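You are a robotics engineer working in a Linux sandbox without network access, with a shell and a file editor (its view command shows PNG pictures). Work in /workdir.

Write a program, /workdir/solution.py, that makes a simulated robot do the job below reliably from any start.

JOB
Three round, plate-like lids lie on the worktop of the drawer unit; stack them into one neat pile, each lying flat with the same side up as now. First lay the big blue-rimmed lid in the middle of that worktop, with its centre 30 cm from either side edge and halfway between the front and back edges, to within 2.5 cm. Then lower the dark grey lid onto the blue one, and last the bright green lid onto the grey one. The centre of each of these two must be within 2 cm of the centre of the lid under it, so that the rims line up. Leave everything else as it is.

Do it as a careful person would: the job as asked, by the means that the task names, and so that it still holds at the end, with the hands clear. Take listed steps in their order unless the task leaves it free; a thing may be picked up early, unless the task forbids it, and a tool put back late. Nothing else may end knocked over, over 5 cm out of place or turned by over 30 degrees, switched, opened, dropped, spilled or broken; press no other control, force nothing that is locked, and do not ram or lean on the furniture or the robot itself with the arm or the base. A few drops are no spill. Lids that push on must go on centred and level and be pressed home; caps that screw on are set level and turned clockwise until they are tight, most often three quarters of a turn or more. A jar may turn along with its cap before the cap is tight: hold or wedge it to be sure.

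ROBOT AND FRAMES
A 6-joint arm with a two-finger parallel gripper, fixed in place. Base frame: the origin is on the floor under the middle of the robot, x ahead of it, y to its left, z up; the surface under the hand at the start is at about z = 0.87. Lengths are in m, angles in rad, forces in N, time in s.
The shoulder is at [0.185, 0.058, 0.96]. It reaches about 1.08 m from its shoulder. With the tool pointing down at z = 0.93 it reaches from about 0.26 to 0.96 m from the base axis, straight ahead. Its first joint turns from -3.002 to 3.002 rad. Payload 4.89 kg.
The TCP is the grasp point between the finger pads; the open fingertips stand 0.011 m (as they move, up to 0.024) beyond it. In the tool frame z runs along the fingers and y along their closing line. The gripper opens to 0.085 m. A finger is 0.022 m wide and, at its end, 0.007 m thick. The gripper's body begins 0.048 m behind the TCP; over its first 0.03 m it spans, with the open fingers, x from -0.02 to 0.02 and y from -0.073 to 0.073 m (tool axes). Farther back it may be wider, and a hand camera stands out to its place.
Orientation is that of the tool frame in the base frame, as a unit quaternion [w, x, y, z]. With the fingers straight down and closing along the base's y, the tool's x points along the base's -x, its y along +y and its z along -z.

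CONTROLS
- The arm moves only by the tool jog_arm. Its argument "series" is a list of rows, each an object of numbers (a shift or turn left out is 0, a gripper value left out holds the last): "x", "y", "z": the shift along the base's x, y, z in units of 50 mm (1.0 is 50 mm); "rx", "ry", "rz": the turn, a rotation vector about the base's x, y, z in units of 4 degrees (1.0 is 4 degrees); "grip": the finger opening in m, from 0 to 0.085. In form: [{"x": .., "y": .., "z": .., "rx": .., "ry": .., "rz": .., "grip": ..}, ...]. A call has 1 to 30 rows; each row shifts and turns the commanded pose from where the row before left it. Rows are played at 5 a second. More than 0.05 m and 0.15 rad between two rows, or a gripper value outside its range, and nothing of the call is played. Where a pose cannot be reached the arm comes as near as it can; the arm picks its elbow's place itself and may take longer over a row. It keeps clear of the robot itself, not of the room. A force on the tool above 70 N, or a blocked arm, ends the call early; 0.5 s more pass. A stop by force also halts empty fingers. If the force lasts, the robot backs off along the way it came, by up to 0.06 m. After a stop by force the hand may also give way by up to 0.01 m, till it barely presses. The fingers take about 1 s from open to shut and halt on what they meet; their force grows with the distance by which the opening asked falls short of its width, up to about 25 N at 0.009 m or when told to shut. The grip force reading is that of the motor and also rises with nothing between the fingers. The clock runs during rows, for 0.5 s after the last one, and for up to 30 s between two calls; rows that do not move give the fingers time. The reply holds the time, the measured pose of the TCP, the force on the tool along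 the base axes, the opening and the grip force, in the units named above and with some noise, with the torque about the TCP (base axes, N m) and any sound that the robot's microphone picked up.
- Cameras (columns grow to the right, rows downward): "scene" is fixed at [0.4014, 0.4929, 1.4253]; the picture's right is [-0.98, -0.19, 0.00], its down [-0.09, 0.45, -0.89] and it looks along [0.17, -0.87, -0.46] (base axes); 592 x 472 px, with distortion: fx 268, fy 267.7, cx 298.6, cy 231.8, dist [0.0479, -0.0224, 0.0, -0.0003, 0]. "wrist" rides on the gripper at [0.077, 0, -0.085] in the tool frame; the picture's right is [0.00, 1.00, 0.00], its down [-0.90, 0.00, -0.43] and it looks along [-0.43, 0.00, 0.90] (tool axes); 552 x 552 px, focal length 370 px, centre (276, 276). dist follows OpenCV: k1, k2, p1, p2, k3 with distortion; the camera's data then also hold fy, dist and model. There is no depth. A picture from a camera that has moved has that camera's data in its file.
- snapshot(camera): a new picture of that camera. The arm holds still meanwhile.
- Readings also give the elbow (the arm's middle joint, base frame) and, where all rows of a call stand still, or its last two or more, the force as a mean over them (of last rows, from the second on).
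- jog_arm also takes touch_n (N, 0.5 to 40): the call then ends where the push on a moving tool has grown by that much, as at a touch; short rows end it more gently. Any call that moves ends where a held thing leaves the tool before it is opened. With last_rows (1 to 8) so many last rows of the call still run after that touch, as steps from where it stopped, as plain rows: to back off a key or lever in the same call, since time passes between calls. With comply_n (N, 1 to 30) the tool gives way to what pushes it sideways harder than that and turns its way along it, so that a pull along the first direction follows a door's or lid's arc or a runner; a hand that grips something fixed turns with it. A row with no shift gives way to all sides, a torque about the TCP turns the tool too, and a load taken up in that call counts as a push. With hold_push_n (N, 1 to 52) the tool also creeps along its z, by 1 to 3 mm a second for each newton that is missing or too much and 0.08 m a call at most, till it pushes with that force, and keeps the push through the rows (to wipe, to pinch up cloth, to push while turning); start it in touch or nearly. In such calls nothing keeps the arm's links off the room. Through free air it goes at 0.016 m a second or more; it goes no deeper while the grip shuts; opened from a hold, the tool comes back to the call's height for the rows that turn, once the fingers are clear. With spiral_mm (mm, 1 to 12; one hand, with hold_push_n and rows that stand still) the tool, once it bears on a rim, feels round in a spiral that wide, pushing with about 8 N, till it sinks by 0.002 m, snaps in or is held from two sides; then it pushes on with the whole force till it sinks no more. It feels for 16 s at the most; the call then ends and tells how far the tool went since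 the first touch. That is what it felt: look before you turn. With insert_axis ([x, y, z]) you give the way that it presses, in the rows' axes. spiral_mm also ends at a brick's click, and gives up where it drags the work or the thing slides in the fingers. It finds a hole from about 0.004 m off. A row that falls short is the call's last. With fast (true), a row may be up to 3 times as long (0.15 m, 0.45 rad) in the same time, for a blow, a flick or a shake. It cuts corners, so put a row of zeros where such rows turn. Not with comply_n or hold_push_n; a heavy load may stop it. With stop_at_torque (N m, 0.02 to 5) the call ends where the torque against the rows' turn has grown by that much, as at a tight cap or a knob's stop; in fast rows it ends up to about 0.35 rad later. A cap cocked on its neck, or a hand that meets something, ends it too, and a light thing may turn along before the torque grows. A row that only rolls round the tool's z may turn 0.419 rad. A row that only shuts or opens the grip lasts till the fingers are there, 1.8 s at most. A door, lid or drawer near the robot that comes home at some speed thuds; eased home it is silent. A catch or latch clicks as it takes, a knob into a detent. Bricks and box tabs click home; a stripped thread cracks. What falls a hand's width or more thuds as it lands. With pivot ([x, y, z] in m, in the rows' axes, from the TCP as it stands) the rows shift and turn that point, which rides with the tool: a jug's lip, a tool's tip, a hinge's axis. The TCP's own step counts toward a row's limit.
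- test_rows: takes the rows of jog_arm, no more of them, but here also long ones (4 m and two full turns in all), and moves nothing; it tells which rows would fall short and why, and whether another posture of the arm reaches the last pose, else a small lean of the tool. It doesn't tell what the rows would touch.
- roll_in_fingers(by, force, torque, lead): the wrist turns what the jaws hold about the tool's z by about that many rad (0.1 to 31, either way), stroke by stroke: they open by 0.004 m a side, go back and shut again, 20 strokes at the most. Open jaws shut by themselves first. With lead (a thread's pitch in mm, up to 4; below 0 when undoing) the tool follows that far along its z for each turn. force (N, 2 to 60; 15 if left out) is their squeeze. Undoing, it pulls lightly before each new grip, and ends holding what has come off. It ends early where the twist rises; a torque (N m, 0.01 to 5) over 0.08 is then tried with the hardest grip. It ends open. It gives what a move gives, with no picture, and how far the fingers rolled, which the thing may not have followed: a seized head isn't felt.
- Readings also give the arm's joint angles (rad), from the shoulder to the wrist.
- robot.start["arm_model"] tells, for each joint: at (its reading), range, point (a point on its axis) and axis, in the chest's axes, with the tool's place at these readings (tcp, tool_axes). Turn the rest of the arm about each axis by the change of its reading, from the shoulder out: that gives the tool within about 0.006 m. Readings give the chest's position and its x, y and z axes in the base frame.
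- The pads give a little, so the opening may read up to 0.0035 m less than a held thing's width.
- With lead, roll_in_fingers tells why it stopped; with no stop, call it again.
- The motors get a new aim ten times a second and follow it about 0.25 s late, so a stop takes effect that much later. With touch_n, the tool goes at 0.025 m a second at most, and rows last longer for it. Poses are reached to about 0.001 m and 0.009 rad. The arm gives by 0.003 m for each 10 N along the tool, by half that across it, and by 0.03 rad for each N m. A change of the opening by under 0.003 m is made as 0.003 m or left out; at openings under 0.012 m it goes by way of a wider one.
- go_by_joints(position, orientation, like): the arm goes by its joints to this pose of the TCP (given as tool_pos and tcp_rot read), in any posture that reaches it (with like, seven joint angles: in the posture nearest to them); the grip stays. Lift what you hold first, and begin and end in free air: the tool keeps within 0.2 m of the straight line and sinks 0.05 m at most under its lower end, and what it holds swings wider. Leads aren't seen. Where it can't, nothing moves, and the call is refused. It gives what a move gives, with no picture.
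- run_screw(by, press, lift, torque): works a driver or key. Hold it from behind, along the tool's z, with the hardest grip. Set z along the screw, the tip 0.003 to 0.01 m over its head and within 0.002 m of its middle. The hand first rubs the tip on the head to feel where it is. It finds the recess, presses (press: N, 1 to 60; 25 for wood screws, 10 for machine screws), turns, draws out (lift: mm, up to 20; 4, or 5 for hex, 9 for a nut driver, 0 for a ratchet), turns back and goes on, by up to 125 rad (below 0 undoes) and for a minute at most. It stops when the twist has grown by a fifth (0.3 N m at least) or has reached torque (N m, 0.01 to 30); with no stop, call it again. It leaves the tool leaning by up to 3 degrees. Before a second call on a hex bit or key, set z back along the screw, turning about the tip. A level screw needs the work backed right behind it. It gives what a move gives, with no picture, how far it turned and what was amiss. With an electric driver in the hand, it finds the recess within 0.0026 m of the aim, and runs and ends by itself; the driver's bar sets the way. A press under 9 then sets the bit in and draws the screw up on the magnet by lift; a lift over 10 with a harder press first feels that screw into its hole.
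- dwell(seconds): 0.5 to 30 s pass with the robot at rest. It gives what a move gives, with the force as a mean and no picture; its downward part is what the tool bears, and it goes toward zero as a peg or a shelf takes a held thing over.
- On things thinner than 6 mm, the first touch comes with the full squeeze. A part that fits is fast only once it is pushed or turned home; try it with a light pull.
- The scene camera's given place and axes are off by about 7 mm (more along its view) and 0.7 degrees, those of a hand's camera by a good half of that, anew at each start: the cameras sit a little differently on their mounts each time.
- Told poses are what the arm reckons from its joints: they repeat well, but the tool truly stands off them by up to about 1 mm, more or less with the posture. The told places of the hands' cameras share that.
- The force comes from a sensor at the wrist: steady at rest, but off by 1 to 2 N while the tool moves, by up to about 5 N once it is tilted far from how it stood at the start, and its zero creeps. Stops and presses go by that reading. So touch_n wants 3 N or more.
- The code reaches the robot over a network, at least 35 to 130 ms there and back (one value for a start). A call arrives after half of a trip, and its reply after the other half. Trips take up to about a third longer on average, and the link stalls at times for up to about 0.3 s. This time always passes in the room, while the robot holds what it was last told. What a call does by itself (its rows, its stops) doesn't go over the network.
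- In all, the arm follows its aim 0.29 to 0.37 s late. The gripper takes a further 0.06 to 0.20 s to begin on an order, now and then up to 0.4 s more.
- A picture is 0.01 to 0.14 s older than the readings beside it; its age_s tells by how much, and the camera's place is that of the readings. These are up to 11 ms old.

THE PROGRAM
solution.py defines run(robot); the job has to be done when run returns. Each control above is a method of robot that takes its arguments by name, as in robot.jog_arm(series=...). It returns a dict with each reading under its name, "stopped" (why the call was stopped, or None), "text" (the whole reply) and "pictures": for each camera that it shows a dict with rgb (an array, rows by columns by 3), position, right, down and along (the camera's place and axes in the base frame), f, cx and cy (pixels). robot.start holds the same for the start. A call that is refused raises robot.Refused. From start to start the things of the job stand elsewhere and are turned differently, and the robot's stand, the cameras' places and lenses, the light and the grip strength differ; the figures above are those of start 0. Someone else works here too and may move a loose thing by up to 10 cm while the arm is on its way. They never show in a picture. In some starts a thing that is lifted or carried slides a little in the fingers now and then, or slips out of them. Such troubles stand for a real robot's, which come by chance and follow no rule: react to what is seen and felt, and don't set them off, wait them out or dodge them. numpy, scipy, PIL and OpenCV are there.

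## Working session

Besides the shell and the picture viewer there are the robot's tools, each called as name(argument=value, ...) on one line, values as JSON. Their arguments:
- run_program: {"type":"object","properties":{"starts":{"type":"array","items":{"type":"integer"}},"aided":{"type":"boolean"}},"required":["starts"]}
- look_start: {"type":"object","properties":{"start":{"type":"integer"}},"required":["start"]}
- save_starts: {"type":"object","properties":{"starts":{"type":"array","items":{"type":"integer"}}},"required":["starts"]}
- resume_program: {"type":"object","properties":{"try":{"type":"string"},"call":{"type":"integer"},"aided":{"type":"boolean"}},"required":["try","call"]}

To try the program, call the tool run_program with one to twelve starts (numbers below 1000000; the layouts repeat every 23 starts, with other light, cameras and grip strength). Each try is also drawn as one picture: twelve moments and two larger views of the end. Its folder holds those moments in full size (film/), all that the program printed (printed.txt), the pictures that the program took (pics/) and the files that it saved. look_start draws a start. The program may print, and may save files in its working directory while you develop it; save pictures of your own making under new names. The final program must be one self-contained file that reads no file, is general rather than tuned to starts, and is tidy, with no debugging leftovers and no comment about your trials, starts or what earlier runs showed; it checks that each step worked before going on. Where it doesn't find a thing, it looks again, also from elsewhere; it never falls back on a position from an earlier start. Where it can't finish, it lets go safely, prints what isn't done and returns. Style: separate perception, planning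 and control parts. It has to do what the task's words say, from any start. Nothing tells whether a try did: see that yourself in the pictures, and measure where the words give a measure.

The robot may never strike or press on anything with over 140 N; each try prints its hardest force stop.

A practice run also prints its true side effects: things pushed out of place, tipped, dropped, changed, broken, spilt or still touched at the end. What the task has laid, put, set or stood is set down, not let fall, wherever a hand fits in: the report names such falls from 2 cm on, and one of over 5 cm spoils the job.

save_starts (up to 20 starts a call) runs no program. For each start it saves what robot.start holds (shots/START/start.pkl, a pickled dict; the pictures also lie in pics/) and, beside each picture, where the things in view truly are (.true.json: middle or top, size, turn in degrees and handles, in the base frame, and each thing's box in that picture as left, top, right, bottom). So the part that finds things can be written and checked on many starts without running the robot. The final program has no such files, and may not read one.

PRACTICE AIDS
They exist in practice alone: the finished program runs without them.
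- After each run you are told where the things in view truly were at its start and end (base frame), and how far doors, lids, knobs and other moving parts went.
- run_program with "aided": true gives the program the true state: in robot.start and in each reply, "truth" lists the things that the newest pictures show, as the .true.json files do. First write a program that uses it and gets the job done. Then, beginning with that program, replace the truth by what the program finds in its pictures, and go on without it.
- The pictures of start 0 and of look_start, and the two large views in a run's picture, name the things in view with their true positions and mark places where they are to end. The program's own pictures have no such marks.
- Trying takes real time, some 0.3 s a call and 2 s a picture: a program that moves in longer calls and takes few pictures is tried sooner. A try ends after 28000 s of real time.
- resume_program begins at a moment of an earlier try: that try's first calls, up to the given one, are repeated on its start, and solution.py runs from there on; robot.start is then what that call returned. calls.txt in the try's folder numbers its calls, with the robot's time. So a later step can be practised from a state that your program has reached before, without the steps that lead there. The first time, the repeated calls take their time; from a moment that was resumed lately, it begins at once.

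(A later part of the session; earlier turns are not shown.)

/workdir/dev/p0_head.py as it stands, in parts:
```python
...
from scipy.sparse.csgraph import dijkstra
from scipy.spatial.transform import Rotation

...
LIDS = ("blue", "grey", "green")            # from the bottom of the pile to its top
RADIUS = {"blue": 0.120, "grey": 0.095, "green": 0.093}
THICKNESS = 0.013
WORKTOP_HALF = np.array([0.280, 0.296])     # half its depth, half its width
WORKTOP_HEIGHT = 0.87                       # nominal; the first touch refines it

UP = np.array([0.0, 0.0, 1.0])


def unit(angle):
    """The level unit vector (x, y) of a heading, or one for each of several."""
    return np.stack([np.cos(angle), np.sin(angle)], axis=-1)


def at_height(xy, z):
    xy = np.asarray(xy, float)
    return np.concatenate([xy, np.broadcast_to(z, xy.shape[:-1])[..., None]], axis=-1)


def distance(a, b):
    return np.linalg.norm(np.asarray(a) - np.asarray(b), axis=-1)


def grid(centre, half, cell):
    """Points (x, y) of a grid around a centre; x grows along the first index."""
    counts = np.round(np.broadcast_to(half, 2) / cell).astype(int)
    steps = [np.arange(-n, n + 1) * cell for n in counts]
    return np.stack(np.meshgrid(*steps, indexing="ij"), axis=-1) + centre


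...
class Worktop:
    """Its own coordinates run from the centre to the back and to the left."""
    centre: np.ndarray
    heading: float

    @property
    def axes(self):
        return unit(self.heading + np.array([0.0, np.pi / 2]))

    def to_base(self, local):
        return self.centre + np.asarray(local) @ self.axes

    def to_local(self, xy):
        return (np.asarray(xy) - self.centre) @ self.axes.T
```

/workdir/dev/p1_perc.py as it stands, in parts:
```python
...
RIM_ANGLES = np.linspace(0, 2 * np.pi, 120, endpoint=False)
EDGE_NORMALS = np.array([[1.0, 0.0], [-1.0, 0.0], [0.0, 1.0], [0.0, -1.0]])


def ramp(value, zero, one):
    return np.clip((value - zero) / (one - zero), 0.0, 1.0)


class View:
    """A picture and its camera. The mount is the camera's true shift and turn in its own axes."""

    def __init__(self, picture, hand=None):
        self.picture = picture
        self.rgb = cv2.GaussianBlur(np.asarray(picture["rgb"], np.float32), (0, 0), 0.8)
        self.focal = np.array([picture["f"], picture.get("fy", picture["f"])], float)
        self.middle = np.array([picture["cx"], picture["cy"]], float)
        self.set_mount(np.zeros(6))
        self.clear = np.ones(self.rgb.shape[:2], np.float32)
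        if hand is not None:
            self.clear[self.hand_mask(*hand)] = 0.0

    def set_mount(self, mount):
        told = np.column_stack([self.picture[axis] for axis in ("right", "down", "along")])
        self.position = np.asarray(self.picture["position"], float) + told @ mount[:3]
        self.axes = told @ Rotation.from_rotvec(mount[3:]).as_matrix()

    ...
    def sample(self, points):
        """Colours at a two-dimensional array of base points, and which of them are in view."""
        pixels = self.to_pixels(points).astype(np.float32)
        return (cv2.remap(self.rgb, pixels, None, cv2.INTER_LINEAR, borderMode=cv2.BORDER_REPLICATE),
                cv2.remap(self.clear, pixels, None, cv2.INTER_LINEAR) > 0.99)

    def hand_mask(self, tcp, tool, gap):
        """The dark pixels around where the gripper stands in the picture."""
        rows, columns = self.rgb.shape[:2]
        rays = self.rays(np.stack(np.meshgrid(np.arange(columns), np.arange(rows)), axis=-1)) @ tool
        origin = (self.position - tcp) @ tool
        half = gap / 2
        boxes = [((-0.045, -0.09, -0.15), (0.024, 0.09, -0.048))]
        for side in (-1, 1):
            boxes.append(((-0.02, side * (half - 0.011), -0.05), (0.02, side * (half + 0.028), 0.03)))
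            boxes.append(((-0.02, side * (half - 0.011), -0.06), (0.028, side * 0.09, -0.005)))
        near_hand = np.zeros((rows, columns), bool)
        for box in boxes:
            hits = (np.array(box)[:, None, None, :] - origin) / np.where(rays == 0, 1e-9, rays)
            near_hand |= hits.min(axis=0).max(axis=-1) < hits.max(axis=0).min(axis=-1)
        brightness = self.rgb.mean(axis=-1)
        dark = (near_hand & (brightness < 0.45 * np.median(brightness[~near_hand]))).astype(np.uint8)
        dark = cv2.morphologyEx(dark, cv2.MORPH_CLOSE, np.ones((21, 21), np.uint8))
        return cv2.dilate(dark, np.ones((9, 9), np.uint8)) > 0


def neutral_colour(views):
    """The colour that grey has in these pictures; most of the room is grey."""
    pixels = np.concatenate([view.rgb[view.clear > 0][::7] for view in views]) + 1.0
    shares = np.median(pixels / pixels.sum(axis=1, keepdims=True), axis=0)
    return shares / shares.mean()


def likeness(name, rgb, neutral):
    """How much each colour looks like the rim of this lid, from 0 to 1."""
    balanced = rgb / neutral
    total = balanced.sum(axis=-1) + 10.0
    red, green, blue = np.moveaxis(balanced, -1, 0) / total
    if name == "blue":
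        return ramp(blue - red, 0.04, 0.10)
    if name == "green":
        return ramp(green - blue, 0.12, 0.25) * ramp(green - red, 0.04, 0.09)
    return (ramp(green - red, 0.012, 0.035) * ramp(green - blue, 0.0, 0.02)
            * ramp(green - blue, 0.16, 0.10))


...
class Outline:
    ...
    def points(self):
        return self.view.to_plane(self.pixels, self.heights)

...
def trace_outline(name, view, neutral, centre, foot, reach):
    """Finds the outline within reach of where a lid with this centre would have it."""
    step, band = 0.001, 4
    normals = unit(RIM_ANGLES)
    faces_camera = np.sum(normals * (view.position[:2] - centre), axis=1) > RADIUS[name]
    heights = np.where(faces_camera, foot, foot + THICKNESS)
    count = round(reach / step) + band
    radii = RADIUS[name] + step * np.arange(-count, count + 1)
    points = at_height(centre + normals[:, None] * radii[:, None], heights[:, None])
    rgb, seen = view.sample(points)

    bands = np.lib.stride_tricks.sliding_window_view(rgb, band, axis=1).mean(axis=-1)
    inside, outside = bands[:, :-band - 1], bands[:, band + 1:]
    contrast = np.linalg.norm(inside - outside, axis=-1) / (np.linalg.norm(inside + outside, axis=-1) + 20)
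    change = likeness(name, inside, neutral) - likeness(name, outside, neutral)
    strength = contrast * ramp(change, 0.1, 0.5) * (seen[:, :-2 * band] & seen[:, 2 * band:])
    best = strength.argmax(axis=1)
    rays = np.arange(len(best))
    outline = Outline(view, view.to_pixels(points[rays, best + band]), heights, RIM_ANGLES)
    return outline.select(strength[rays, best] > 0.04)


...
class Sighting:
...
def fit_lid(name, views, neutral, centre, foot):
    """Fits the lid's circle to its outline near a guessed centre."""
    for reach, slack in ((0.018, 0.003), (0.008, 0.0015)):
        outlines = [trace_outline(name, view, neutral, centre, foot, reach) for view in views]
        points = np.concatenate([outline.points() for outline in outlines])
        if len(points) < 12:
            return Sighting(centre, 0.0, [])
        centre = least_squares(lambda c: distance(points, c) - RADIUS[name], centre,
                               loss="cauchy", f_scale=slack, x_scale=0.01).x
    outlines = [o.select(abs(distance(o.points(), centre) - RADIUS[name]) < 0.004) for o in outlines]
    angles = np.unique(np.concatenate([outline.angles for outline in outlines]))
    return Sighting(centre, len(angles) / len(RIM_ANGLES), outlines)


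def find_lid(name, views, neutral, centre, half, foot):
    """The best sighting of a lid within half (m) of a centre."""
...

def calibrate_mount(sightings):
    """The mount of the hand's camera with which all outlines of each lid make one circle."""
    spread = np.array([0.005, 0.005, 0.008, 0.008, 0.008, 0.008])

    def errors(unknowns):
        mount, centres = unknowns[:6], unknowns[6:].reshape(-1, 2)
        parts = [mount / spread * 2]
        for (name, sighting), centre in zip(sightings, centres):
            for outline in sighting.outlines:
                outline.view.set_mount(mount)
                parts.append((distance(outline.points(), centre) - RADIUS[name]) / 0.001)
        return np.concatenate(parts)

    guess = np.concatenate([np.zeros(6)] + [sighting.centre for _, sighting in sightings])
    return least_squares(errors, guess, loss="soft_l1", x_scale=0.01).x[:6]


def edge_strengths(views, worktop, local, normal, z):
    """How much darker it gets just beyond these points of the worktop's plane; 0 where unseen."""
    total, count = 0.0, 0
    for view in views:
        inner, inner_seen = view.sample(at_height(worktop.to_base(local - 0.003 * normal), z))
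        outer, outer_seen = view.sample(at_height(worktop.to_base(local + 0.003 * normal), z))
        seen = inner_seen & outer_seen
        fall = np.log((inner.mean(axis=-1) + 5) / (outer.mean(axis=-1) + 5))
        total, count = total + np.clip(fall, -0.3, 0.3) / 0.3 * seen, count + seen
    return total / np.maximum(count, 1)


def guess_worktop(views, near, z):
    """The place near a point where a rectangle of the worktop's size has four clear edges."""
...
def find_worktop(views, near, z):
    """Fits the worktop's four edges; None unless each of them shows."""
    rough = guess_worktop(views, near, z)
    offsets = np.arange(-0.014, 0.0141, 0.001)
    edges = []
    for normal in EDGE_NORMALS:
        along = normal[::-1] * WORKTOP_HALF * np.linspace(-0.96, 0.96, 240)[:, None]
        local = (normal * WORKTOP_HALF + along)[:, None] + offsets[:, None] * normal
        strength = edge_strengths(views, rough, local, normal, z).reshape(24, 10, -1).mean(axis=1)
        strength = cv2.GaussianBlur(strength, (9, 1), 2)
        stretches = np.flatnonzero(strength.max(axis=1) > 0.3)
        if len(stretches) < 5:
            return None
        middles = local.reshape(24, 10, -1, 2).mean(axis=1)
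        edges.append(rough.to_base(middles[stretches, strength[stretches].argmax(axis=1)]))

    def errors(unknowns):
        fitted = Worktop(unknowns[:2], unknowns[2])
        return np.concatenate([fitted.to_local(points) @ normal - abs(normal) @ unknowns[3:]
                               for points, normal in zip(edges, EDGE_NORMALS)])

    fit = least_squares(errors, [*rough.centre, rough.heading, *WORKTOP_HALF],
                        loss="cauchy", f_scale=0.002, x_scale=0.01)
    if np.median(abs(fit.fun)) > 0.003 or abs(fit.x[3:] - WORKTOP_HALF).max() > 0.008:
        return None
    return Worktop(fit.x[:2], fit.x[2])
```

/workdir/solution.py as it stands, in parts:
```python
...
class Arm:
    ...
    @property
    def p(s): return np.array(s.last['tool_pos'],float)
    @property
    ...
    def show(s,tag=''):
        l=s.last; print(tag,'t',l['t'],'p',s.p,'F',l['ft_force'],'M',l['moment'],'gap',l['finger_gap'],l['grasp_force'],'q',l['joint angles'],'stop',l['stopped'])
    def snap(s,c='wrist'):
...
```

View /tmp/m.png

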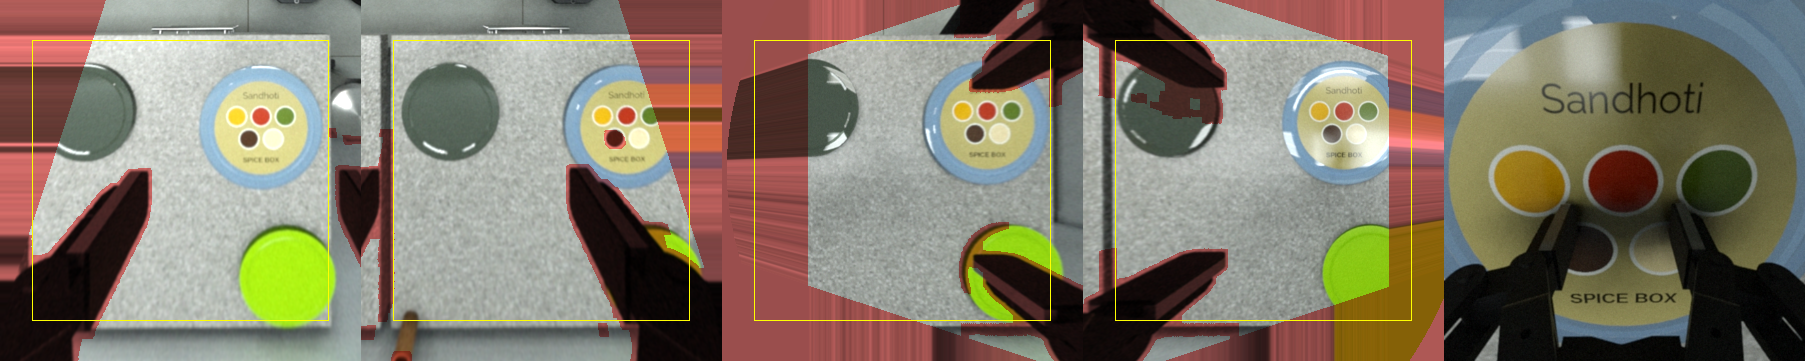

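```bash
cd /workdir; python3 - <<'E'
s=open('dev/p0_head.py').read()
s=s.replace("np.array([0.280, 0.296])","np.array([0.292, 0.300])")
s=s.replace('''RADIUS = {"blue": 0.120, "grey": 0.095, "green": 0.093}
''','''RADIUS = {"blue": 0.120, "grey": 0.095, "green": 0.093,
          "label": 0.090}                   # the round print on the blue lid
''')
s=s.replace('''UP = np.array([0.0, 0.0, 1.0])

''','''UP = np.array([0.0, 0.0, 1.0])


def tip_length(gap):
    """How far the fingertips stand beyond the TCP at this opening."""
    return np.interp(gap, [0.0, 0.02, 0.05, 0.085], [0.023, 0.023, 0.020, 0.011])

''')
open('dev/p0_head.py','w').write(s)
s=open('dev/p1_perc.py').read()
i=s.index("    def hand_mask"); j=s.index("def neutral_colour")
s=s[:i]+'''    def hand_mask(self, tcp, tool, gap):
        """The pixels whose rays meet one of a few boxes around the gripper."""
        rows, columns = self.rgb.shape[:2]
        pixels = np.stack(np.meshgrid(np.arange(1.5, columns, 4), np.arange(1.5, rows, 4)), axis=-1)
        rays = self.rays(pixels) @ tool + 1e-9
        origin = (self.position - tcp) @ tool
        inner, tip = gap / 2 - 0.003, tip_length(gap) + 0.004
        boxes = [((-0.045, -0.045, -0.15), (0.040, 0.045, -0.062)),
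                 ((-0.022, -0.078, -0.15), (0.022, 0.078, -0.044))]
        for side in (-1, 1):
            boxes.append(((-0.014, side * inner, -0.05), (0.014, side * (inner + 0.022), tip)))
            boxes.append(((-0.022, side * inner, -0.06), (0.022, side * 0.078, tip - 0.040)))
        mask = np.zeros(pixels.shape[:2], np.uint8)
        for box in boxes:
            hits = (np.array(box)[:, None, None, :] - origin) / rays
            mask |= hits.min(axis=0).max(axis=-1) < hits.max(axis=0).min(axis=-1)
        return cv2.resize(mask, (columns, rows), interpolation=cv2.INTER_NEAREST) > 0


'''+s[j:]
s=s.replace("def __init__(self, picture, hand=None):","def __init__(self, picture, mount=np.zeros(6), hand=None):").replace("self.set_mount(np.zeros(6))","self.set_mount(mount)")
s=s.replace('''    if name == "green":
        return ramp(green - blue, 0.12''','''    if name == "label":
        return ramp(red - blue, 0.02, 0.08)
    if name == "green":
        return ramp(green - blue, 0.12''')
s=s.replace('''    heights = np.where(faces_camera, foot, foot + THICKNESS)
''','''    heights = np.where(faces_camera & (name in LIDS), foot, foot + THICKNESS)
''')
open('dev/p1_perc.py','w').write(s)
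E
cat > dev/t_perc.py <<'E'
import pickle,glob,time,sys
exec(open('dev/p0_head.py').read()+open('dev/p1_perc.py').read().replace("    if np.median(abs(fit.fun))","    print('   fit',fit.x[3:]*1000,round(np.median(abs(fit.fun))*1000,1),[len(e) for e in edges],end='')\n    if np.median(abs(fit.fun))"))
np.set_printoptions(precision=1,suppress=True,linewidth=200)
for f in sorted(glob.glob('runs/009_start*/recs.pkl')):
    R={r['tag']:r for r in pickle.load(open(f,'rb'))}
    T=dict(zip(LIDS,[np.array(c[:2]) for c in R['v1']['lids']])); top=np.array(R['v1']['top'][:2])
    m=np.zeros(6)
    for it in range(3):
        V={k:View(r['pic'],m,(r['p'],r['R'],r['gap'])) for k,r in R.items() if k!='scene'}
        sv=[V['v1'],V['v2'],V['v3'],V['v4']]; nt=neutral_colour(sv)
        S={n:find_lid(n,sv,nt,top,0.4,0.87) for n in LIDS}
        if it==2: break
        S2=[(n,fit_lid(n,[v],nt,S[n].centre,0.87)) for n in LIDS for v in sv]
        S2=[(n,Sighting(S[n].centre,1,[s.outlines[0] for k,s in S2 if k==n and s.share>0.25])) for n in LIDS]
        m=calibrate_mount(S2)
    W=find_worktop(sv,top+[0.05,-0.07],0.87)
    c=fit_lid('label',[V['contact']],nt,T['blue']+[0.006,0.006],0.87)
    print(f.split('/')[1][4:],*[f'{1000*(S[n].centre-T[n])}{S[n].share:.2f} r{1000*np.median(np.concatenate([distance(o.points(),S[n].centre) for o in S[n].outlines])):.1f}' for n in LIDS],'W',None if W is None else (1000*(W.centre-top),round(float(np.degrees(W.heading)),1)),'ct',1000*(c.centre-T['blue']),round(c.share,2),round(1000*np.median(distance(c.outlines[0].points(),c.centre)),1))
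ims=[]
for k in ('v1','v4','contact'):
    im=V[k].rgb[...,::-1].copy()*1.3; im[V[k].clear==0]+=[0,0,60]; ims.append(cv2.resize(np.clip(im,0,255).astype(np.uint8),(400,400)))
cv2.imwrite('/tmp/m.png',np.hstack(ims))
E
python3 dev/t_perc.py
```

```text
   fit [292.1 301. ] 0.4 [24, 22, 21, 24]start10 [-1.3  1. ]0.94 r119.5 [-1.3 -1.3]0.80 r94.4 [1.8 3. ]1.00 r92.9 W (array([1.7, 0.5]), 0.3) ct [-2.9 -0.1] 0.33 90.1
   fit [291.3 300.6] 0.4 [12, 24, 18, 16]start14 [-1.   0.6]1.00 r119.7 [-1.7 -2.5]0.96 r94.0 [3.2 2.1]0.65 r92.6 W (array([-0. , -0.2]), 0.1) ct [-3.   0.7] 0.48 90.2
   fit [290.9 301. ] 0.6 [14, 18, 21, 24]start3 [-0.5  0.6]1.00 r119.7 [-0.6 -2.2]0.88 r94.1 [2.1 2.1]1.00 r92.0 W (array([ 1.5, -0.4]), 0.1) ct [-1.6 -0.9] 0.38 89.9
   fit [292.3 300.6] 0.4 [12, 24, 18, 17]start55 [-2.4  0.3]1.00 r119.7 [-2.7 -3. ]1.00 r93.9 [1.9 2.1]0.75 r92.6 W (array([-1. ,  0.1]), 0.2) ct [-5.5 -0.4] 0.45 90.2
   fit [291.6 301.1] 0.4 [13, 21, 18, 22]start66 [-0.8  1.7]0.98 r119.8 [-1.6 -0.9]0.82 r94.2 [2.3 3.2]1.00 r92.9 W (array([1.4, 0.7]), 0.0) ct [-2.2  2.2] 0.43 90.2
```

View /tmp/m.png

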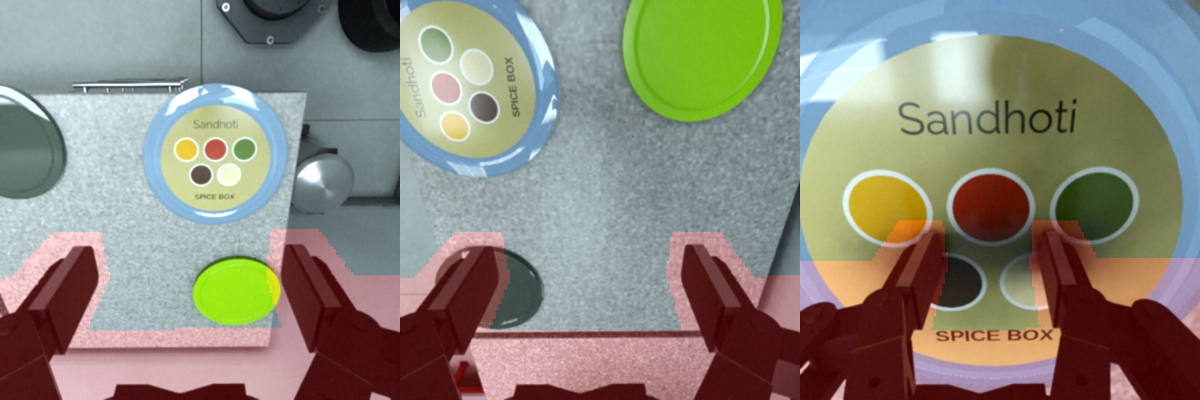

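```bash
cd /workdir; python3 - <<'E'
s=open('dev/p1_perc.py').read()
s=s.replace('''        boxes = [((-0.045, -0.045, -0.15), (0.040, 0.045, -0.062)),
                 ((-0.022, -0.078, -0.15), (0.022, 0.078, -0.044))]
''','''        boxes = [((-0.020, -0.078, -0.15), (0.020, 0.078, -0.048))]
''')
i=s.index("def calibrate_mount"); j=s.index("def edge_strengths")
s=s[:i]+'''def calibrate_mount(views, neutral, lids):
    """The mount of the hand's camera with which all outlines of each lid make one circle."""
    spread = np.array([0.005, 0.005, 0.008, 0.008, 0.008, 0.008])
    sightings = [(index, name, fit_lid(name, [view], neutral, lid.centre, lid.foot))
                 for index, (name, lid) in enumerate(lids.items()) for view in views]

    def errors(unknowns):
        mount, centres = unknowns[:6], unknowns[6:].reshape(-1, 2)
        for view in views:
            view.set_mount(mount)
        return np.concatenate(
            [2 * mount / spread]
            + [(distance(sighting.outlines[0].points(), centres[index]) - RADIUS[name]) / 0.001
               for index, name, sighting in sightings if sighting.share > 0.25])

    guess = np.concatenate([np.zeros(6)] + [lid.centre for lid in lids.values()])
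    return least_squares(errors, guess, loss="soft_l1", x_scale=0.01).x[:6]


def overlap(name, centre, other, other_centre):
    return distance(centre, other_centre) < RADIUS[name] + RADIUS[other] - 0.008


def find_lids(views, neutral, centre, half, z):
    """The lids that these pictures show within half (m) of a centre, by name."""
    lids = {}
    for index, name in enumerate(LIDS):
        def merit(sighting):
            """Favours the height that goes with the lids which lie under that place."""
            under = [lid.foot + THICKNESS for other, lid in lids.items()
                     if overlap(name, sighting.centre, other, lid.centre)]
            return sighting.share + 0.2 * np.isclose(sighting.foot, max(under, default=z))

        best = max((find_lid(name, views, neutral, centre, half, z + level * THICKNESS)
                    for level in range(index + 1)), key=merit)
        if best.share > CLEAR_SHARE:
            lids[name] = best
    return lids


def find_covered_grey(views, neutral, green, z):
    """The grey lid between the other two: by the part that shows, or else right under the green."""
    sighting = find_lid("grey", views, neutral, green.centre, 0.08, z + THICKNESS)
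    if sighting.share > PARTIAL_SHARE:
        return sighting
    return Sighting(green.centre, z + THICKNESS, 0.0, [])


def find_clutter(views, neutral, worktop, lids, z):
    """Points of the worktop where something coloured stands that is not a lid."""
    points = worktop.to_base(grid((0, 0), WORKTOP_HALF - 0.01, 0.004))
    coloured, seen_at_all = np.ones(points.shape[:2], bool), np.zeros(points.shape[:2], bool)
    for view in views:
        rgb, seen = view.sample(at_height(points, z))
        balanced = rgb / neutral
        coloured &= ~seen | (np.ptp(balanced, axis=-1) > 0.3 * balanced.max(axis=-1) + 4)
        seen_at_all |= seen
    for name, lid in lids.items():
        coloured &= distance(points, lid.centre) > RADIUS[name] + 0.035
    blobs = cv2.morphologyEx((coloured & seen_at_all).astype(np.uint8), cv2.MORPH_OPEN, np.ones((3, 3)))
    return points[blobs > 0]


'''+s[j:]
s=s.replace('''    centre: np.ndarray
    share: float            # of the rim that was seen
''','''    centre: np.ndarray
    foot: float             # the height of the lid's underside
    share: float            # of the rim that was seen
''')
s=s.replace("return Sighting(centre, 0.0, [])","return Sighting(centre, foot, 0.0, [])").replace("return Sighting(centre, len(angles)","return Sighting(centre, foot, len(angles)")
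s=s.replace('''[0.0, -1.0]])
''','''[0.0, -1.0]])
CLEAR_SHARE = 0.33          # of a rim: enough to have found a lid
PARTIAL_SHARE = 0.15        # of a rim: enough where the lid is known to be near
''',1)
open('dev/p1_perc.py','w').write(s)
E
cat > dev/p2_plan.py <<'E'
# ======================================================================================
# Planning
# ======================================================================================

# The side grasp. The hand comes in from the right of straight ahead, which keeps the arm's
# wrist links above the hand and clear of the worktop.
PICK_HEADING = np.radians(20)
LAY_HEADING = np.radians(35)
RELEASE_PITCH = np.radians(40)
PICK_SIDEWAYS = 0.05        # of the place for the grasp, to the left of the worktop's middle
OVERHANG = 0.052            # of a lid that is to be grasped
BITE = 0.031                # how far the fingertips reach over the lid
DROOP = np.radians(2.5)     # of a held lid
KNUCKLE = (0.069, 0.065)    # the hand's lowest point when level: behind and under the TCP
WORK_GAP = 0.05
RELEASE_GAP = 0.04
OPEN_GAP = 0.085

AIM = {"blue": 0.010, "grey": 0.008, "green": 0.008}        # larger errors are corrected
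ALLOWED = {"blue": 0.025, "grey": 0.020, "green": 0.020}    # by the job
FLAT_OFFSET = 0.065         # up to which a lid lies flat on the one under it
SUPPORT = 0.045             # the least that a sliding lid's centre stays inside an edge
MAP_CELL = 0.005


@dataclass
class Scene:
    worktop: Worktop
    z: float
    lids: dict
    clutter: np.ndarray

    def goal(self, name):
        level = LIDS.index(name)
        return self.lids[LIDS[level - 1]].centre if level else self.worktop.centre

    def error(self, name):
        return distance(self.lids[name].centre, self.goal(name))

    def later(self, name):
        return LIDS[LIDS.index(name) + 1:]

    def covers(self, name):
        """The lids that lie on this one."""
        return [other for other in self.later(name)
                if overlap(name, self.lids[name].centre, other, self.lids[other].centre)]

    def pick_place(self, name):
        return self.worktop.to_base([RADIUS[name] - OVERHANG - WORKTOP_HALF[0], PICK_SIDEWAYS])


@dataclass
class Pose:
    position: np.ndarray
    rotation: np.ndarray

    def shifted(self, shift):
        return Pose(self.position + shift, self.rotation)


def tool_pose(position, heading=0.0, pitch=np.pi / 2):
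    """The fingers point along the heading, down by the pitch; they close in the upright plane."""
    along = np.cos(pitch) * at_height(unit(heading), 0.0) - np.sin(pitch) * UP
    left = at_height(unit(heading + np.pi / 2), 0.0)
    return Pose(np.asarray(position, float), np.column_stack([left, np.cross(along, left), along]))


def down_pose(xy, z, heading=0.0):
    """The fingers point down and the hand's camera looks along the heading."""
    return tool_pose(at_height(xy, z), heading + np.pi / 2)


def survey_poses(worktop, z, thorough):
    """Two views that cover the worktop, one of its middle, and if asked two crosswise ones."""
    views = [((-0.24, 0.13), 0.35, 0), ((-0.24, -0.13), 0.35, 0), ((-0.02, 0.0), 0.20, 0)]
    if thorough:
        views += [((-0.02, -0.04), 0.29, 90), ((-0.02, 0.10), 0.29, -90)]
    return [down_pose(worktop.to_base(local), z + height, worktop.heading + np.radians(turn))
            for local, height, turn in views]


def search_poses(z):
    """Views of all that the arm can reach, the ones ahead of the robot first."""
    return [down_pose(0.45 * unit(bearing), z + 0.35, bearing)
            for bearing in np.radians([0, -35, -70, 35, 70])]


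def distance_to_segment(points, start, end):
    span = end - start
    share = np.clip((points - start) @ span / max(span @ span, 1e-12), 0.0, 1.0)
    return distance(points, start + share[..., None] * span)


def room_beside_laying(scene, name, other, points):
    """The room between the other lid at these points and the space that laying a lid takes."""
    start, end = scene.pick_place(name), scene.goal(name)
    behind = RADIUS[name] + KNUCKLE[0] + 0.01
    hand = (start - behind * unit(scene.worktop.heading + PICK_HEADING),
            end - behind * unit(scene.worktop.heading + LAY_HEADING))
    return np.min([distance_to_segment(points, start, end) - RADIUS[name],
                   distance_to_segment(points, *hand) - 0.022,
                   distance_to_segment(points, end, hand[1]) - 0.022], axis=0) - RADIUS[other]


class SlideMap:
    """The cheapest ways to slide a lid over the worktop; ways cost more where room is short."""

    def __init__(self, scene, name):
        local = grid((0, 0), WORKTOP_HALF - 0.02, MAP_CELL)
        self.points = scene.worktop.to_base(local).reshape(-1, 2)
        self.start = scene.lids[name].centre
        rooms = [(WORKTOP_HALF - abs(local) - SUPPORT).min(axis=-1).ravel(),
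                 (WORKTOP_HALF[0] - local[..., 0] - RADIUS[name]).ravel()]
        rooms += [distance(self.points, lid.centre) - RADIUS[name] - RADIUS[other]
                  for other, lid in scene.lids.items() if other != name]
        if len(scene.clutter):
            rooms.append(KDTree(scene.clutter).query(self.points)[0] - RADIUS[name] - 0.02)
        self.room = np.min(rooms, axis=0)
        price = 1 + sum(np.maximum(1 - room / 0.015, 0) ** 2 for room in rooms) * 4
        price += 1e4 * np.maximum(-rooms[0], 0)

        cells = np.arange(len(self.points)).reshape(local.shape[:2])
        pairs = [(cells[1:], cells[:-1]), (cells[:, 1:], cells[:, :-1]),
                 (cells[1:, 1:], cells[:-1, :-1]), (cells[1:, :-1], cells[:-1, 1:])]
        a, b = (np.concatenate([pair[end].ravel() for pair in pairs]) for end in (0, 1))
        weights = distance(self.points[a], self.points[b]) * (price[a] + price[b]) / 2
        graph = coo_matrix((weights, (a, b)), shape=(len(price), len(price))).tocsr()
        self.cost, self.previous = dijkstra(graph, directed=False, indices=self.cell(self.start),
                                            return_predecessors=True)

    def cell(self, point):
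        return int(distance(self.points, point).argmin())

    def path_to(self, goal):
        """The corners of the way, the goal last."""
        cells = [self.cell(goal)]
        while self.previous[cells[-1]] >= 0:
            cells.append(self.previous[cells[-1]])
        line = np.array([self.start, *self.points[cells[-2:0:-1]], goal], np.float32)
        return cv2.approxPolyDP(line[:, None] * 1000, 3.0, False)[1:, 0].astype(float) / 1000


def parking_place(scene, name, other):
    """A near place for the other lid, out of the way of laying this one."""
    ways = SlideMap(scene, other)
    room = np.minimum(room_beside_laying(scene, name, other, ways.points), ways.room)
    cost = ways.cost + distance(ways.points, scene.pick_place(other)) + 1e3 * np.maximum(0.012 - room, 0)
    return ways.points[cost.argmin()]


def next_action(scene, laid, aim):
    """What to do for the lowest lid that is not yet in place: (kind, lid, goal), or None."""
    for name in LIDS:
        on_support = name in laid if name == "blue" else scene.error(name) < FLAT_OFFSET
        if on_support and scene.error(name) <= aim[name]:
            continue
        if on_support and (name != "blue" or scene.covers(name)):
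            return "push", name, scene.goal(name)
        for other in reversed(scene.later(name)):
            if (other in scene.covers(name)
                    or room_beside_laying(scene, name, other, scene.lids[other].centre) < 0.004):
                return "slide", other, parking_place(scene, name, other)
        if on_support:
            return "slide", name, scene.goal(name)
        if not ready_to_pick(scene, name):
            return "slide", name, scene.pick_place(name)
        return "lay", name, scene.goal(name)
    return None


def ready_to_pick(scene, name):
    back, left = abs(scene.worktop.axes @ (scene.lids[name].centre - scene.pick_place(name)))
    return back < 0.005 and left < 0.02


@dataclass
class Transfer:
    """The poses that take a lid from the worktop's edge to its place."""
    grasp: Pose
    lifted: Pose
    carried: Pose
    touched_down: Pose
    lowered: Pose
    withdrawn: Pose


def plan_transfer(scene, name):
    radius, goal = RADIUS[name], scene.goal(name)
    support = scene.z + LIDS.index(name) * THICKNESS
    pick_heading, heading = (scene.worktop.heading + turn for turn in (PICK_HEADING, LAY_HEADING))
    to_centre = radius - BITE + tip_length(THICKNESS)
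    to_far_edge = to_centre + radius
    grasp_xy = scene.lids[name].centre - to_centre * unit(pick_heading)

    # The knuckle sets the hand's least height at each pitch, and with it that of the far edge.
    pitches = np.radians(np.arange(-2, 25, 0.25))
    heights = scene.z + 0.008 + KNUCKLE[1] * np.cos(pitches) - KNUCKLE[0] * np.sin(pitches)
    far_edge = heights - THICKNESS / 2 - to_far_edge * np.sin(pitches + DROOP)
    carry, down = (int(abs(far_edge - support - over).argmin()) for over in (0.012, -0.001))
    lay_xy = goal - (to_far_edge * np.cos(pitches[down] + DROOP) - radius) * unit(heading)

    # With the fingers a little open, the lid's near edge slides down the lower one.
    tip_ahead = (tip_length(RELEASE_GAP) * np.cos(RELEASE_PITCH) - RELEASE_GAP / 2 * np.sin(RELEASE_PITCH))
    lowered = tool_pose(at_height(goal - (radius + tip_ahead - 0.018) * unit(heading), support + 0.038),
                        heading, RELEASE_PITCH)
    return Transfer(
        grasp=tool_pose(at_height(grasp_xy, scene.z + THICKNESS / 2), pick_heading, 0.0),
        lifted=tool_pose(at_height(grasp_xy, heights[carry]), pick_heading, pitches[carry]),
        carried=tool_pose(at_height(lay_xy, heights[carry]), heading, pitches[carry]),
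        touched_down=tool_pose(at_height(lay_xy, heights[down]), heading, pitches[down]),
        lowered=lowered,
        withdrawn=lowered.shifted(-0.042 * at_height(unit(heading), 0.0)))


def plan_push(scene, name):
    """The poses between which two fingertips push a lid by its rim to its place."""
    centre, goal = scene.lids[name].centre, scene.goal(name)
    way = (goal - centre) / distance(goal, centre)
    behind = np.sqrt(RADIUS[name] ** 2 - (WORK_GAP / 2) ** 2) + 0.011
    jutting = max([0.0] + [(centre - scene.lids[other].centre) @ way + RADIUS[other] - RADIUS[name]
                           for other in scene.covers(name)])
    heading = np.arctan(way[1] / way[0]) if way[0] else np.pi / 2
    z = scene.z + LIDS.index(name) * THICKNESS + 0.005 + tip_length(WORK_GAP)
    return (down_pose(centre - (behind + jutting + 0.014) * way, z, heading),
            down_pose(goal - behind * way, z, heading))


E
cat > dev/p3_ctrl.py <<'E'
# ======================================================================================
# Control
# ======================================================================================

TRAVEL_HEIGHT = 0.13        # of the TCP over the worktop
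SLIDE_PRESS = 6.0           # N
MAX_ACTIONS = 45
MAX_CORRECTIONS = 8


class Setback(Exception):
    """An action did not go as planned; the scene has to be looked at again."""


class GiveUp(Exception):
    """The job cannot be finished."""


class Arm:
    """Straight moves in absolute poses on top of the robot's relative rows."""

    def __init__(self, robot):
        self.robot = robot
        self.reading = robot.start

    @property
    def pose(self):
        w, x, y, z = self.reading["tcp_rot"]
        return Pose(np.array(self.reading["tool_pos"], float), Rotation.from_quat([x, y, z, w]).as_matrix())

    @property
    def gap(self):
        return self.reading["finger_gap"]

    def rows(self, poses, step, turn):
        rows, last = [], self.pose
        for pose in poses:
            shift = pose.position - last.position
            spin = Rotation.from_matrix(pose.rotation @ last.rotation.T).as_rotvec()
            count = int(np.ceil(max(np.linalg.norm(shift) / step, np.linalg.norm(spin) / turn, 1)))
            values = np.concatenate([shift / 0.05, np.degrees(spin) / 4]) / count
            rows += [dict(zip(("x", "y", "z", "rx", "ry", "rz"), values.tolist())) for _ in range(count)]
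            last = pose
        return rows

    def play(self, rows, **options):
        """Returns why the rows were stopped, or None."""
        for first in range(0, len(rows), 30):
            self.reading = self.robot.jog_arm(series=rows[first:first + 30], **options)
            if self.reading["stopped"]:
                return self.reading["stopped"]
        return None

    def try_move(self, *poses, step=0.04, turn=0.12, **options):
        return self.play(self.rows(poses, step, turn), **options)

    def move(self, *poses, slack=0.008, **options):
        stopped = self.try_move(*poses, **options)
        if stopped:
            raise Setback(stopped)
        if distance(self.pose.position, poses[-1].position) > slack:
            raise Setback("the hand fell short of its pose")

    def can_reach(self, pose):
        return "fall short" not in self.robot.test_rows(series=self.rows([pose], 1.0, 1.0))["text"]

    def set_gap(self, gap):
        if abs(self.gap - gap) > 0.003:
            self.play([{"grip": gap}])

    def rise_to(self, z):
        if self.pose.position[2] < z - 0.005:
            self.move(Pose(at_height(self.pose.position[:2], z), self.pose.rotation))

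    def travel(self, pose):
        """Goes through free air. Wide turns go by way of the plain downward pose."""
        spin = Rotation.from_matrix(pose.rotation @ self.pose.rotation.T).magnitude()
        middle = down_pose((pose.position + self.pose.position)[:2] / 2,
                           max(pose.position[2], self.pose.position[2]))
        self.move(*([middle] if spin > 2.2 else []), pose)

    def holds_lid(self):
        return abs(self.gap - THICKNESS) < 0.005

    def picture(self):
        """A picture of the hand's camera, with what is needed to mask the hand in it."""
        picture = self.robot.snapshot(camera="wrist")["pictures"]["wrist"]
        return picture, (self.pose.position, self.pose.rotation, self.gap)


class Job:
    def __init__(self, robot):
        self.robot = robot
        self.arm = Arm(robot)
        self.z = WORKTOP_HEIGHT
        self.mount = np.zeros(6)
        self.neutral = None
        self.worktop = None
        self.scene = None
        self.laid = set()

    # ---------------------------------------------------------------- looking

    def views(self, shots):
        return [View(picture, self.mount, hand) for picture, hand in shots]

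    def shoot_from(self, poses):
        self.clear_hand()
        self.arm.set_gap(OPEN_GAP)
        shots = []
        for pose in poses:
            if self.arm.can_reach(pose):
                self.arm.travel(pose)
                shots.append(self.arm.picture())
        return shots

    def places_to_look(self):
        """Guesses at the worktop's middle: from the scene camera, then from a search by the hand's."""
        def guesses(views):
            if views:
                lids = find_lids(views, neutral_colour(views), np.array([0.3, 0.0]), 0.9, self.z)
                if lids:
                    middle = np.mean([lid.centre for lid in lids.values()], axis=0)
                    yield from (middle, middle + [0.08, -0.12], middle + [0.08, 0.12])

        yield from guesses([View(self.robot.start["pictures"]["scene"])])
        yield from guesses(self.views(self.shoot_from(search_poses(self.z))))

    def locate_worktop(self):
        """Finds the worktop, and on the way how the hand's camera truly sits."""
        for near in self.places_to_look():
            views = self.views(self.shoot_from(survey_poses(Worktop(near, 0.0), self.z, False)[:2]))
            if not views:
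                continue
            self.neutral = neutral_colour(views)
            rough = guess_worktop(views, near, self.z)
            shots = self.shoot_from(survey_poses(rough, self.z, True)[::-1])
            for _ in range(2):
                views = self.views(shots)
                lids = find_lids(views, self.neutral, rough.centre, 0.36, self.z) if views else {}
                if lids:
                    self.mount = calibrate_mount(views, self.neutral, lids)
            if lids:
                self.worktop = find_worktop(self.views(shots), rough.centre, self.z)
            if self.worktop is not None:
                return
        raise GiveUp("the worktop with the lids was not found")

    def survey(self):
        """Finds all three lids; looks from more sides while one is missing."""
        shots = []
        shifted = Worktop(self.worktop.to_base([-0.10, 0.0]), self.worktop.heading)
        for poses in (survey_poses(self.worktop, self.z, False), survey_poses(shifted, self.z, True)):
            shots += self.shoot_from(poses)
            views = self.views(shots)
            lids = find_lids(views, self.neutral, self.worktop.centre, 0.30, self.z) if views else {}
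            if ("grey" not in lids and len(lids) == 2 and lids["green"].foot > self.z + 1.5 * THICKNESS):
                lids["grey"] = find_covered_grey(views, self.neutral, lids["green"], self.z)
            if len(lids) == len(LIDS):
                clutter = find_clutter(views, self.neutral, self.worktop, lids, self.z)
                self.scene = Scene(self.worktop, self.z, lids, clutter)
                return
        self.scene = None
        missing = " and the ".join(name for name in LIDS if name not in lids)
        raise GiveUp(f"the {missing} lid cannot be seen on the worktop")

    def confirm(self, name):
        """Looks at a lid from close by and goes on only if it still lies where it did."""
        lid = self.scene.lids[name]
        self.arm.travel(down_pose(lid.centre, self.z + TRAVEL_HEIGHT + 0.02, self.worktop.heading))
        seen = fit_lid(name, self.views([self.arm.picture()]), self.neutral, lid.centre, lid.foot)
        if seen.share < PARTIAL_SHARE or distance(seen.centre, lid.centre) > 0.015:
            raise Setback(f"the {name} lid is not where it was")
        self.scene.lids[name] = seen
        return seen

    # ---------------------------------------------------------------- acting

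    def clear_hand(self):
        self.arm.rise_to(self.z + TRAVEL_HEIGHT)

    def slide(self, name, goal):
        """Presses two fingertips on the lid's middle and draws it over the worktop."""
        arm, heading, tip = self.arm, self.worktop.heading, tip_length(WORK_GAP)
        lid = self.confirm(name)
        arm.set_gap(WORK_GAP)
        arm.move(down_pose(lid.centre, lid.foot + THICKNESS + tip + 0.015, heading), step=0.025)
        if not arm.try_move(down_pose(lid.centre, self.z + tip + 0.004, heading), step=0.002, touch_n=4):
            raise Setback(f"the fingers did not meet the {name} lid")
        touch = arm.pose.position
        foot = touch[2] - tip - THICKNESS
        if not self.laid and abs(foot - self.z) < 0.005:
            self.z = foot

        pinned = fit_lid("label" if name == "blue" else name, self.views([arm.picture()]),
                         self.neutral, lid.centre, foot)
        if pinned.share < PARTIAL_SHARE or distance(pinned.centre, lid.centre) > 0.015:
            raise Setback(f"the {name} lid is not centred under the fingers")
        path = SlideMap(self.scene, name).path_to(goal)
        arm.play([{}] * 3, hold_push_n=SLIDE_PRESS)
        z = arm.pose.position[2]
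        arm.move(*(down_pose(corner, z, heading) for corner in path),
                 step=0.01 if foot < self.z + 0.004 else 0.004, slack=0.04, hold_push_n=SLIDE_PRESS)

    def push(self, name):
        """Pushes a lid of the pile by its rim, with whatever lies on it."""
        arm = self.arm
        start, end = plan_push(self.scene, name)
        arm.set_gap(WORK_GAP)
        arm.travel(start.shifted(0.10 * UP))
        arm.move(start.shifted(0.04 * UP))
        arm.move(start, step=0.005, touch_n=4)
        arm.move(end, step=0.003, touch_n=8)
        arm.move(end.shifted(0.012 * (start.position - end.position) / distance(start.position, end.position)),
                 step=0.006)

    def lay(self, name):
        """Pinches the overhanging lid, carries it low to its place and sets it down."""
        arm = self.arm
        self.confirm(name)
        if not ready_to_pick(self.scene, name):
            raise Setback(f"the {name} lid does not overhang as it should")
        plan = plan_transfer(self.scene, name)
        ready = plan.grasp.shifted(-0.055 * plan.grasp.rotation[:, 2])
        arm.set_gap(WORK_GAP)
        arm.travel(ready.shifted(TRAVEL_HEIGHT * UP))
        arm.move(ready, step=0.025)
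        try:
            self.pinch(name, plan.grasp)
        except Setback:
            self.let_go_at_edge(ready)
            raise
        try:
            self.carry(name, plan.grasp.shifted(0.012 * UP), plan.lifted, step=0.008, turn=0.03)
            self.carry(name, plan.carried, step=0.016, turn=0.04)
            self.carry(name, plan.touched_down, step=0.004, turn=0.02)
        except Setback:
            if arm.holds_lid():
                arm.try_move(plan.lifted, plan.grasp, step=0.008, turn=0.03)
                self.let_go_at_edge(ready)
            else:
                arm.try_move(arm.pose.shifted(-0.03 * arm.pose.rotation[:, 2]), step=0.01)
            raise
        arm.play([{"grip": gap} for gap in (0.018, 0.025, 0.032, RELEASE_GAP, RELEASE_GAP)])
        try:
            arm.move(plan.lowered, step=0.005, turn=0.06)
        finally:
            arm.try_move(plan.withdrawn, step=0.003)
        self.laid.add(name)

    def pinch(self, name, grasp):
        self.arm.move(grasp, step=0.005, touch_n=5)
        self.arm.set_gap(0.0)
        if not self.arm.holds_lid():
            raise Setback(f"the fingers missed the {name} lid")

    def carry(self, name, *poses, **pace):
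        self.arm.move(*poses, **pace)
        if not self.arm.holds_lid():
            raise Setback(f"the {name} lid slipped out of the fingers")

    def let_go_at_edge(self, ready):
        self.arm.set_gap(WORK_GAP)
        self.arm.try_move(ready, step=0.01)

    # ---------------------------------------------------------------- the job

    def work(self):
        self.locate_worktop()
        corrections = 0
        for _ in range(MAX_ACTIONS):
            try:
                self.survey()
                action = next_action(self.scene, self.laid, AIM if corrections < MAX_CORRECTIONS else ALLOWED)
                if action is None:
                    return
                kind, name, goal = action
                print(f"{kind}: {name} lid")
                if kind == "push":
                    corrections += 1
                    self.push(name)
                elif kind == "slide":
                    self.slide(name, goal)
                else:
                    self.lay(name)
            except Setback as setback:
                print(f"setback: {setback}")
        self.survey()
        if next_action(self.scene, self.laid, ALLOWED) is not None:
            raise GiveUp("too many setbacks")

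    def report(self):
        for name in LIDS:
            if self.scene is None:
                print(f"the {name} lid is not known to be in place")
            else:
                error = self.scene.error(name)
                verdict = "in place" if error <= ALLOWED[name] else "NOT in place"
                print(f"the {name} lid is {verdict}, {1000 * error:.0f} mm from its aim")


def run(robot):
    job = Job(robot)
    try:
        job.work()
    except (GiveUp, Setback, robot.Refused) as reason:
        print(f"not done: {reason}")
    try:
        job.clear_hand()
    except (Setback, robot.Refused) as reason:
        print(f"the hand is not clear: {reason}")
    job.report()
E
sed -i 's/^from scipy.spatial.transform/from scipy.spatial import KDTree\nfrom scipy.spatial.transform/' dev/p0_head.py
cat > dev/dbg.py <<'E'


# ---- debugging wrapper
np.set_printoptions(precision=3,suppress=True,linewidth=200)
def _truth(r):
    L=[t for t in r.get('truth',[]) if t['name']=='container lid']
    return ' '.join(f"{t['centre']}t{t.get('tilt')}" for t in L)
_play=Arm.play
def _p(self,rows,**o):
    s=_play(self,rows,**o); r=self.reading
    if VERBOSE or (s and 'touch_n' not in o): print('   .',r['t'],self.pose.position,r['finger_gap'],r['ft_force'],(s or '')[:120],_truth(r))
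    return s
Arm.play=_p
_survey=Job.survey
def _s(self):
    _survey(self)
    print('  survey t',self.arm.reading['t'],'z %.4f'%self.z,*[f"{n}{l.centre}L{(l.foot-self.z)/THICKNESS:.0f}s{l.share:.2f}" for n,l in self.scene.lids.items()],'clutter',len(self.scene.clutter),self.scene.clutter.mean(axis=0) if len(self.scene.clutter) else '', _truth(self.arm.reading))
Job.survey=_s
_lw=Job.locate_worktop
def _l(self):
    _lw(self); print('  worktop',self.worktop.centre,round(self.worktop.heading,4),'mount',self.mount,'t',self.arm.reading['t'])
Job.locate_worktop=_l
_fl=fit_lid
_cf=Job.confirm
def _c(self,name):
    s=_cf(self,name); print('  confirm',s.centre,round(s.share,2)); return s
Job.confirm=_c
VERBOSE=False
E
cat > dev/build.sh <<'E'
#!/bin/bash
cd /workdir; cat dev/p0_head.py dev/p1_perc.py dev/p2_plan.py dev/p3_ctrl.py > solution.py
for f in "$@"; do cat dev/$f.py >> solution.py; done
python3 -c "import ast;ast.parse(open('solution.py').read())"
E
chmod +x dev/build.sh; echo "VERBOSE=True" > dev/verbose.py; dev/build.sh dbg verbose
cat > dev/t_scene.py <<'E'
import pickle,json,time
exec(''.join(open(f'dev/{p}.py').read() for p in ('p0_head','p1_perc')))
np.set_printoptions(precision=0,suppress=True,linewidth=200)
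for i in range(23):
    s=pickle.load(open(f'shots/{i}/start.pkl','rb')); t=json.load(open(f'shots/{i}/pics/000_scene.true.json'))['things']
    T=dict(zip(LIDS,sorted([x for x in t if x['name']=='container lid'],key=lambda x:-x['size'][0]))); top=[x for x in t if 'worktop' in x['name']][0]['top']
    v=[View(s['pictures']['scene'])]; t0=time.time()
    L=find_lids(v,neutral_colour(v),np.array([0.3,0]),0.9,0.87)
    print(i,*[f"{n}{1000*(l.centre-T[n]['centre'][:2])}{l.share:.2f}" for n,l in L.items()],'mid',1000*(np.mean([l.centre for l in L.values()],axis=0)-top[:2]) if L else None,round(time.time()-t0,1))
E
python3 dev/t_scene.py
```

```text
0 green[ 13. -11.]1.00 mid [188. 199.] 0.6
1 grey[339. 384.]0.37 green[7. 5.]0.68 mid [195. 210.] 0.7
2 blue[9. 4.]0.42 grey[ 1. -3.]0.67 green[ 6. -2.]1.00 mid [-11.  63.] 0.6
3 blue[-9. 28.]0.53 grey[-9. 15.]0.75 green[-10.  26.]1.00 mid [-115.   86.] 0.6
4 blue[-1. 23.]0.38 grey[324. 418.]0.41 green[ 4. 25.]0.78 mid [ 93. 219.] 0.6
5 blue[ 3. -3.]0.34 grey[-12.   4.]0.47 green[-7. -3.]0.57 mid [-26.  63.] 0.6
6 blue[  9. -16.]0.47 green[ 17. -15.]0.78 mid [-20. 169.] 0.5
7 blue[-5. 16.]0.37 grey[-3. 10.]0.46 green[-15.   8.]0.86 mid [-35.  75.] 0.7
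8 blue[16. -6.]0.36 green[23. -7.]0.75 mid [-19. 178.] 0.6
9 blue[-7. -8.]0.36 grey[320. 381.]0.38 green[-8.  5.]0.54 mid [ 85. 190.] 0.6
10 green[ 20. -29.]0.84 mid [136. 181.] 0.6
11 blue[-3.  6.]0.35 grey[-10.   0.]0.60 green[-8.  2.]0.95 mid [-75.  66.] 0.7
12 grey[-12.  -0.]0.55 green[-14.   2.]0.97 mid [ 5. 16.] 0.6
13 blue[-3. 11.]0.42 grey[-0.  7.]0.53 green[ 0. 10.]1.00 mid [-32.  73.] 0.6
14 blue[-13.  -3.]0.57 grey[-11.  -3.]0.68 green[-14.   2.]0.99 mid [-37.  62.] 0.6
15 blue[-687. -191.]0.33 green[-12.  15.]0.70 mid [-308.   97.] 0.6
16 blue[-3.  0.]0.38 grey[-6. -9.]0.49 green[ 2. -2.]1.00 mid [-103.   60.] 0.6
17 blue[20.  8.]0.47 grey[10. -2.]0.63 green[18.  1.]1.00 mid [-19.  65.] 0.6
18 blue[-2.  2.]0.41 grey[-5.  1.]0.71 green[-3.  3.]1.00 mid [-96.  65.] 0.5
19 blue[5. 3.]0.44 grey[-0. -8.]0.82 green[10.  2.]1.00 mid [-71.  62.] 0.5
20 blue[-5.  2.]0.42 grey[-3. -6.]0.78 green[-7. -1.]0.78 mid [-103.   62.] 0.5
21 blue[0. 0.]0.76 grey[-2. -6.]0.62 green[ 1. -1.]1.00 mid [-52.  84.] 0.5
22 blue[-4. -2.]0.34 green[-4.  2.]0.82 mid [-15. 185.] 0.5
```

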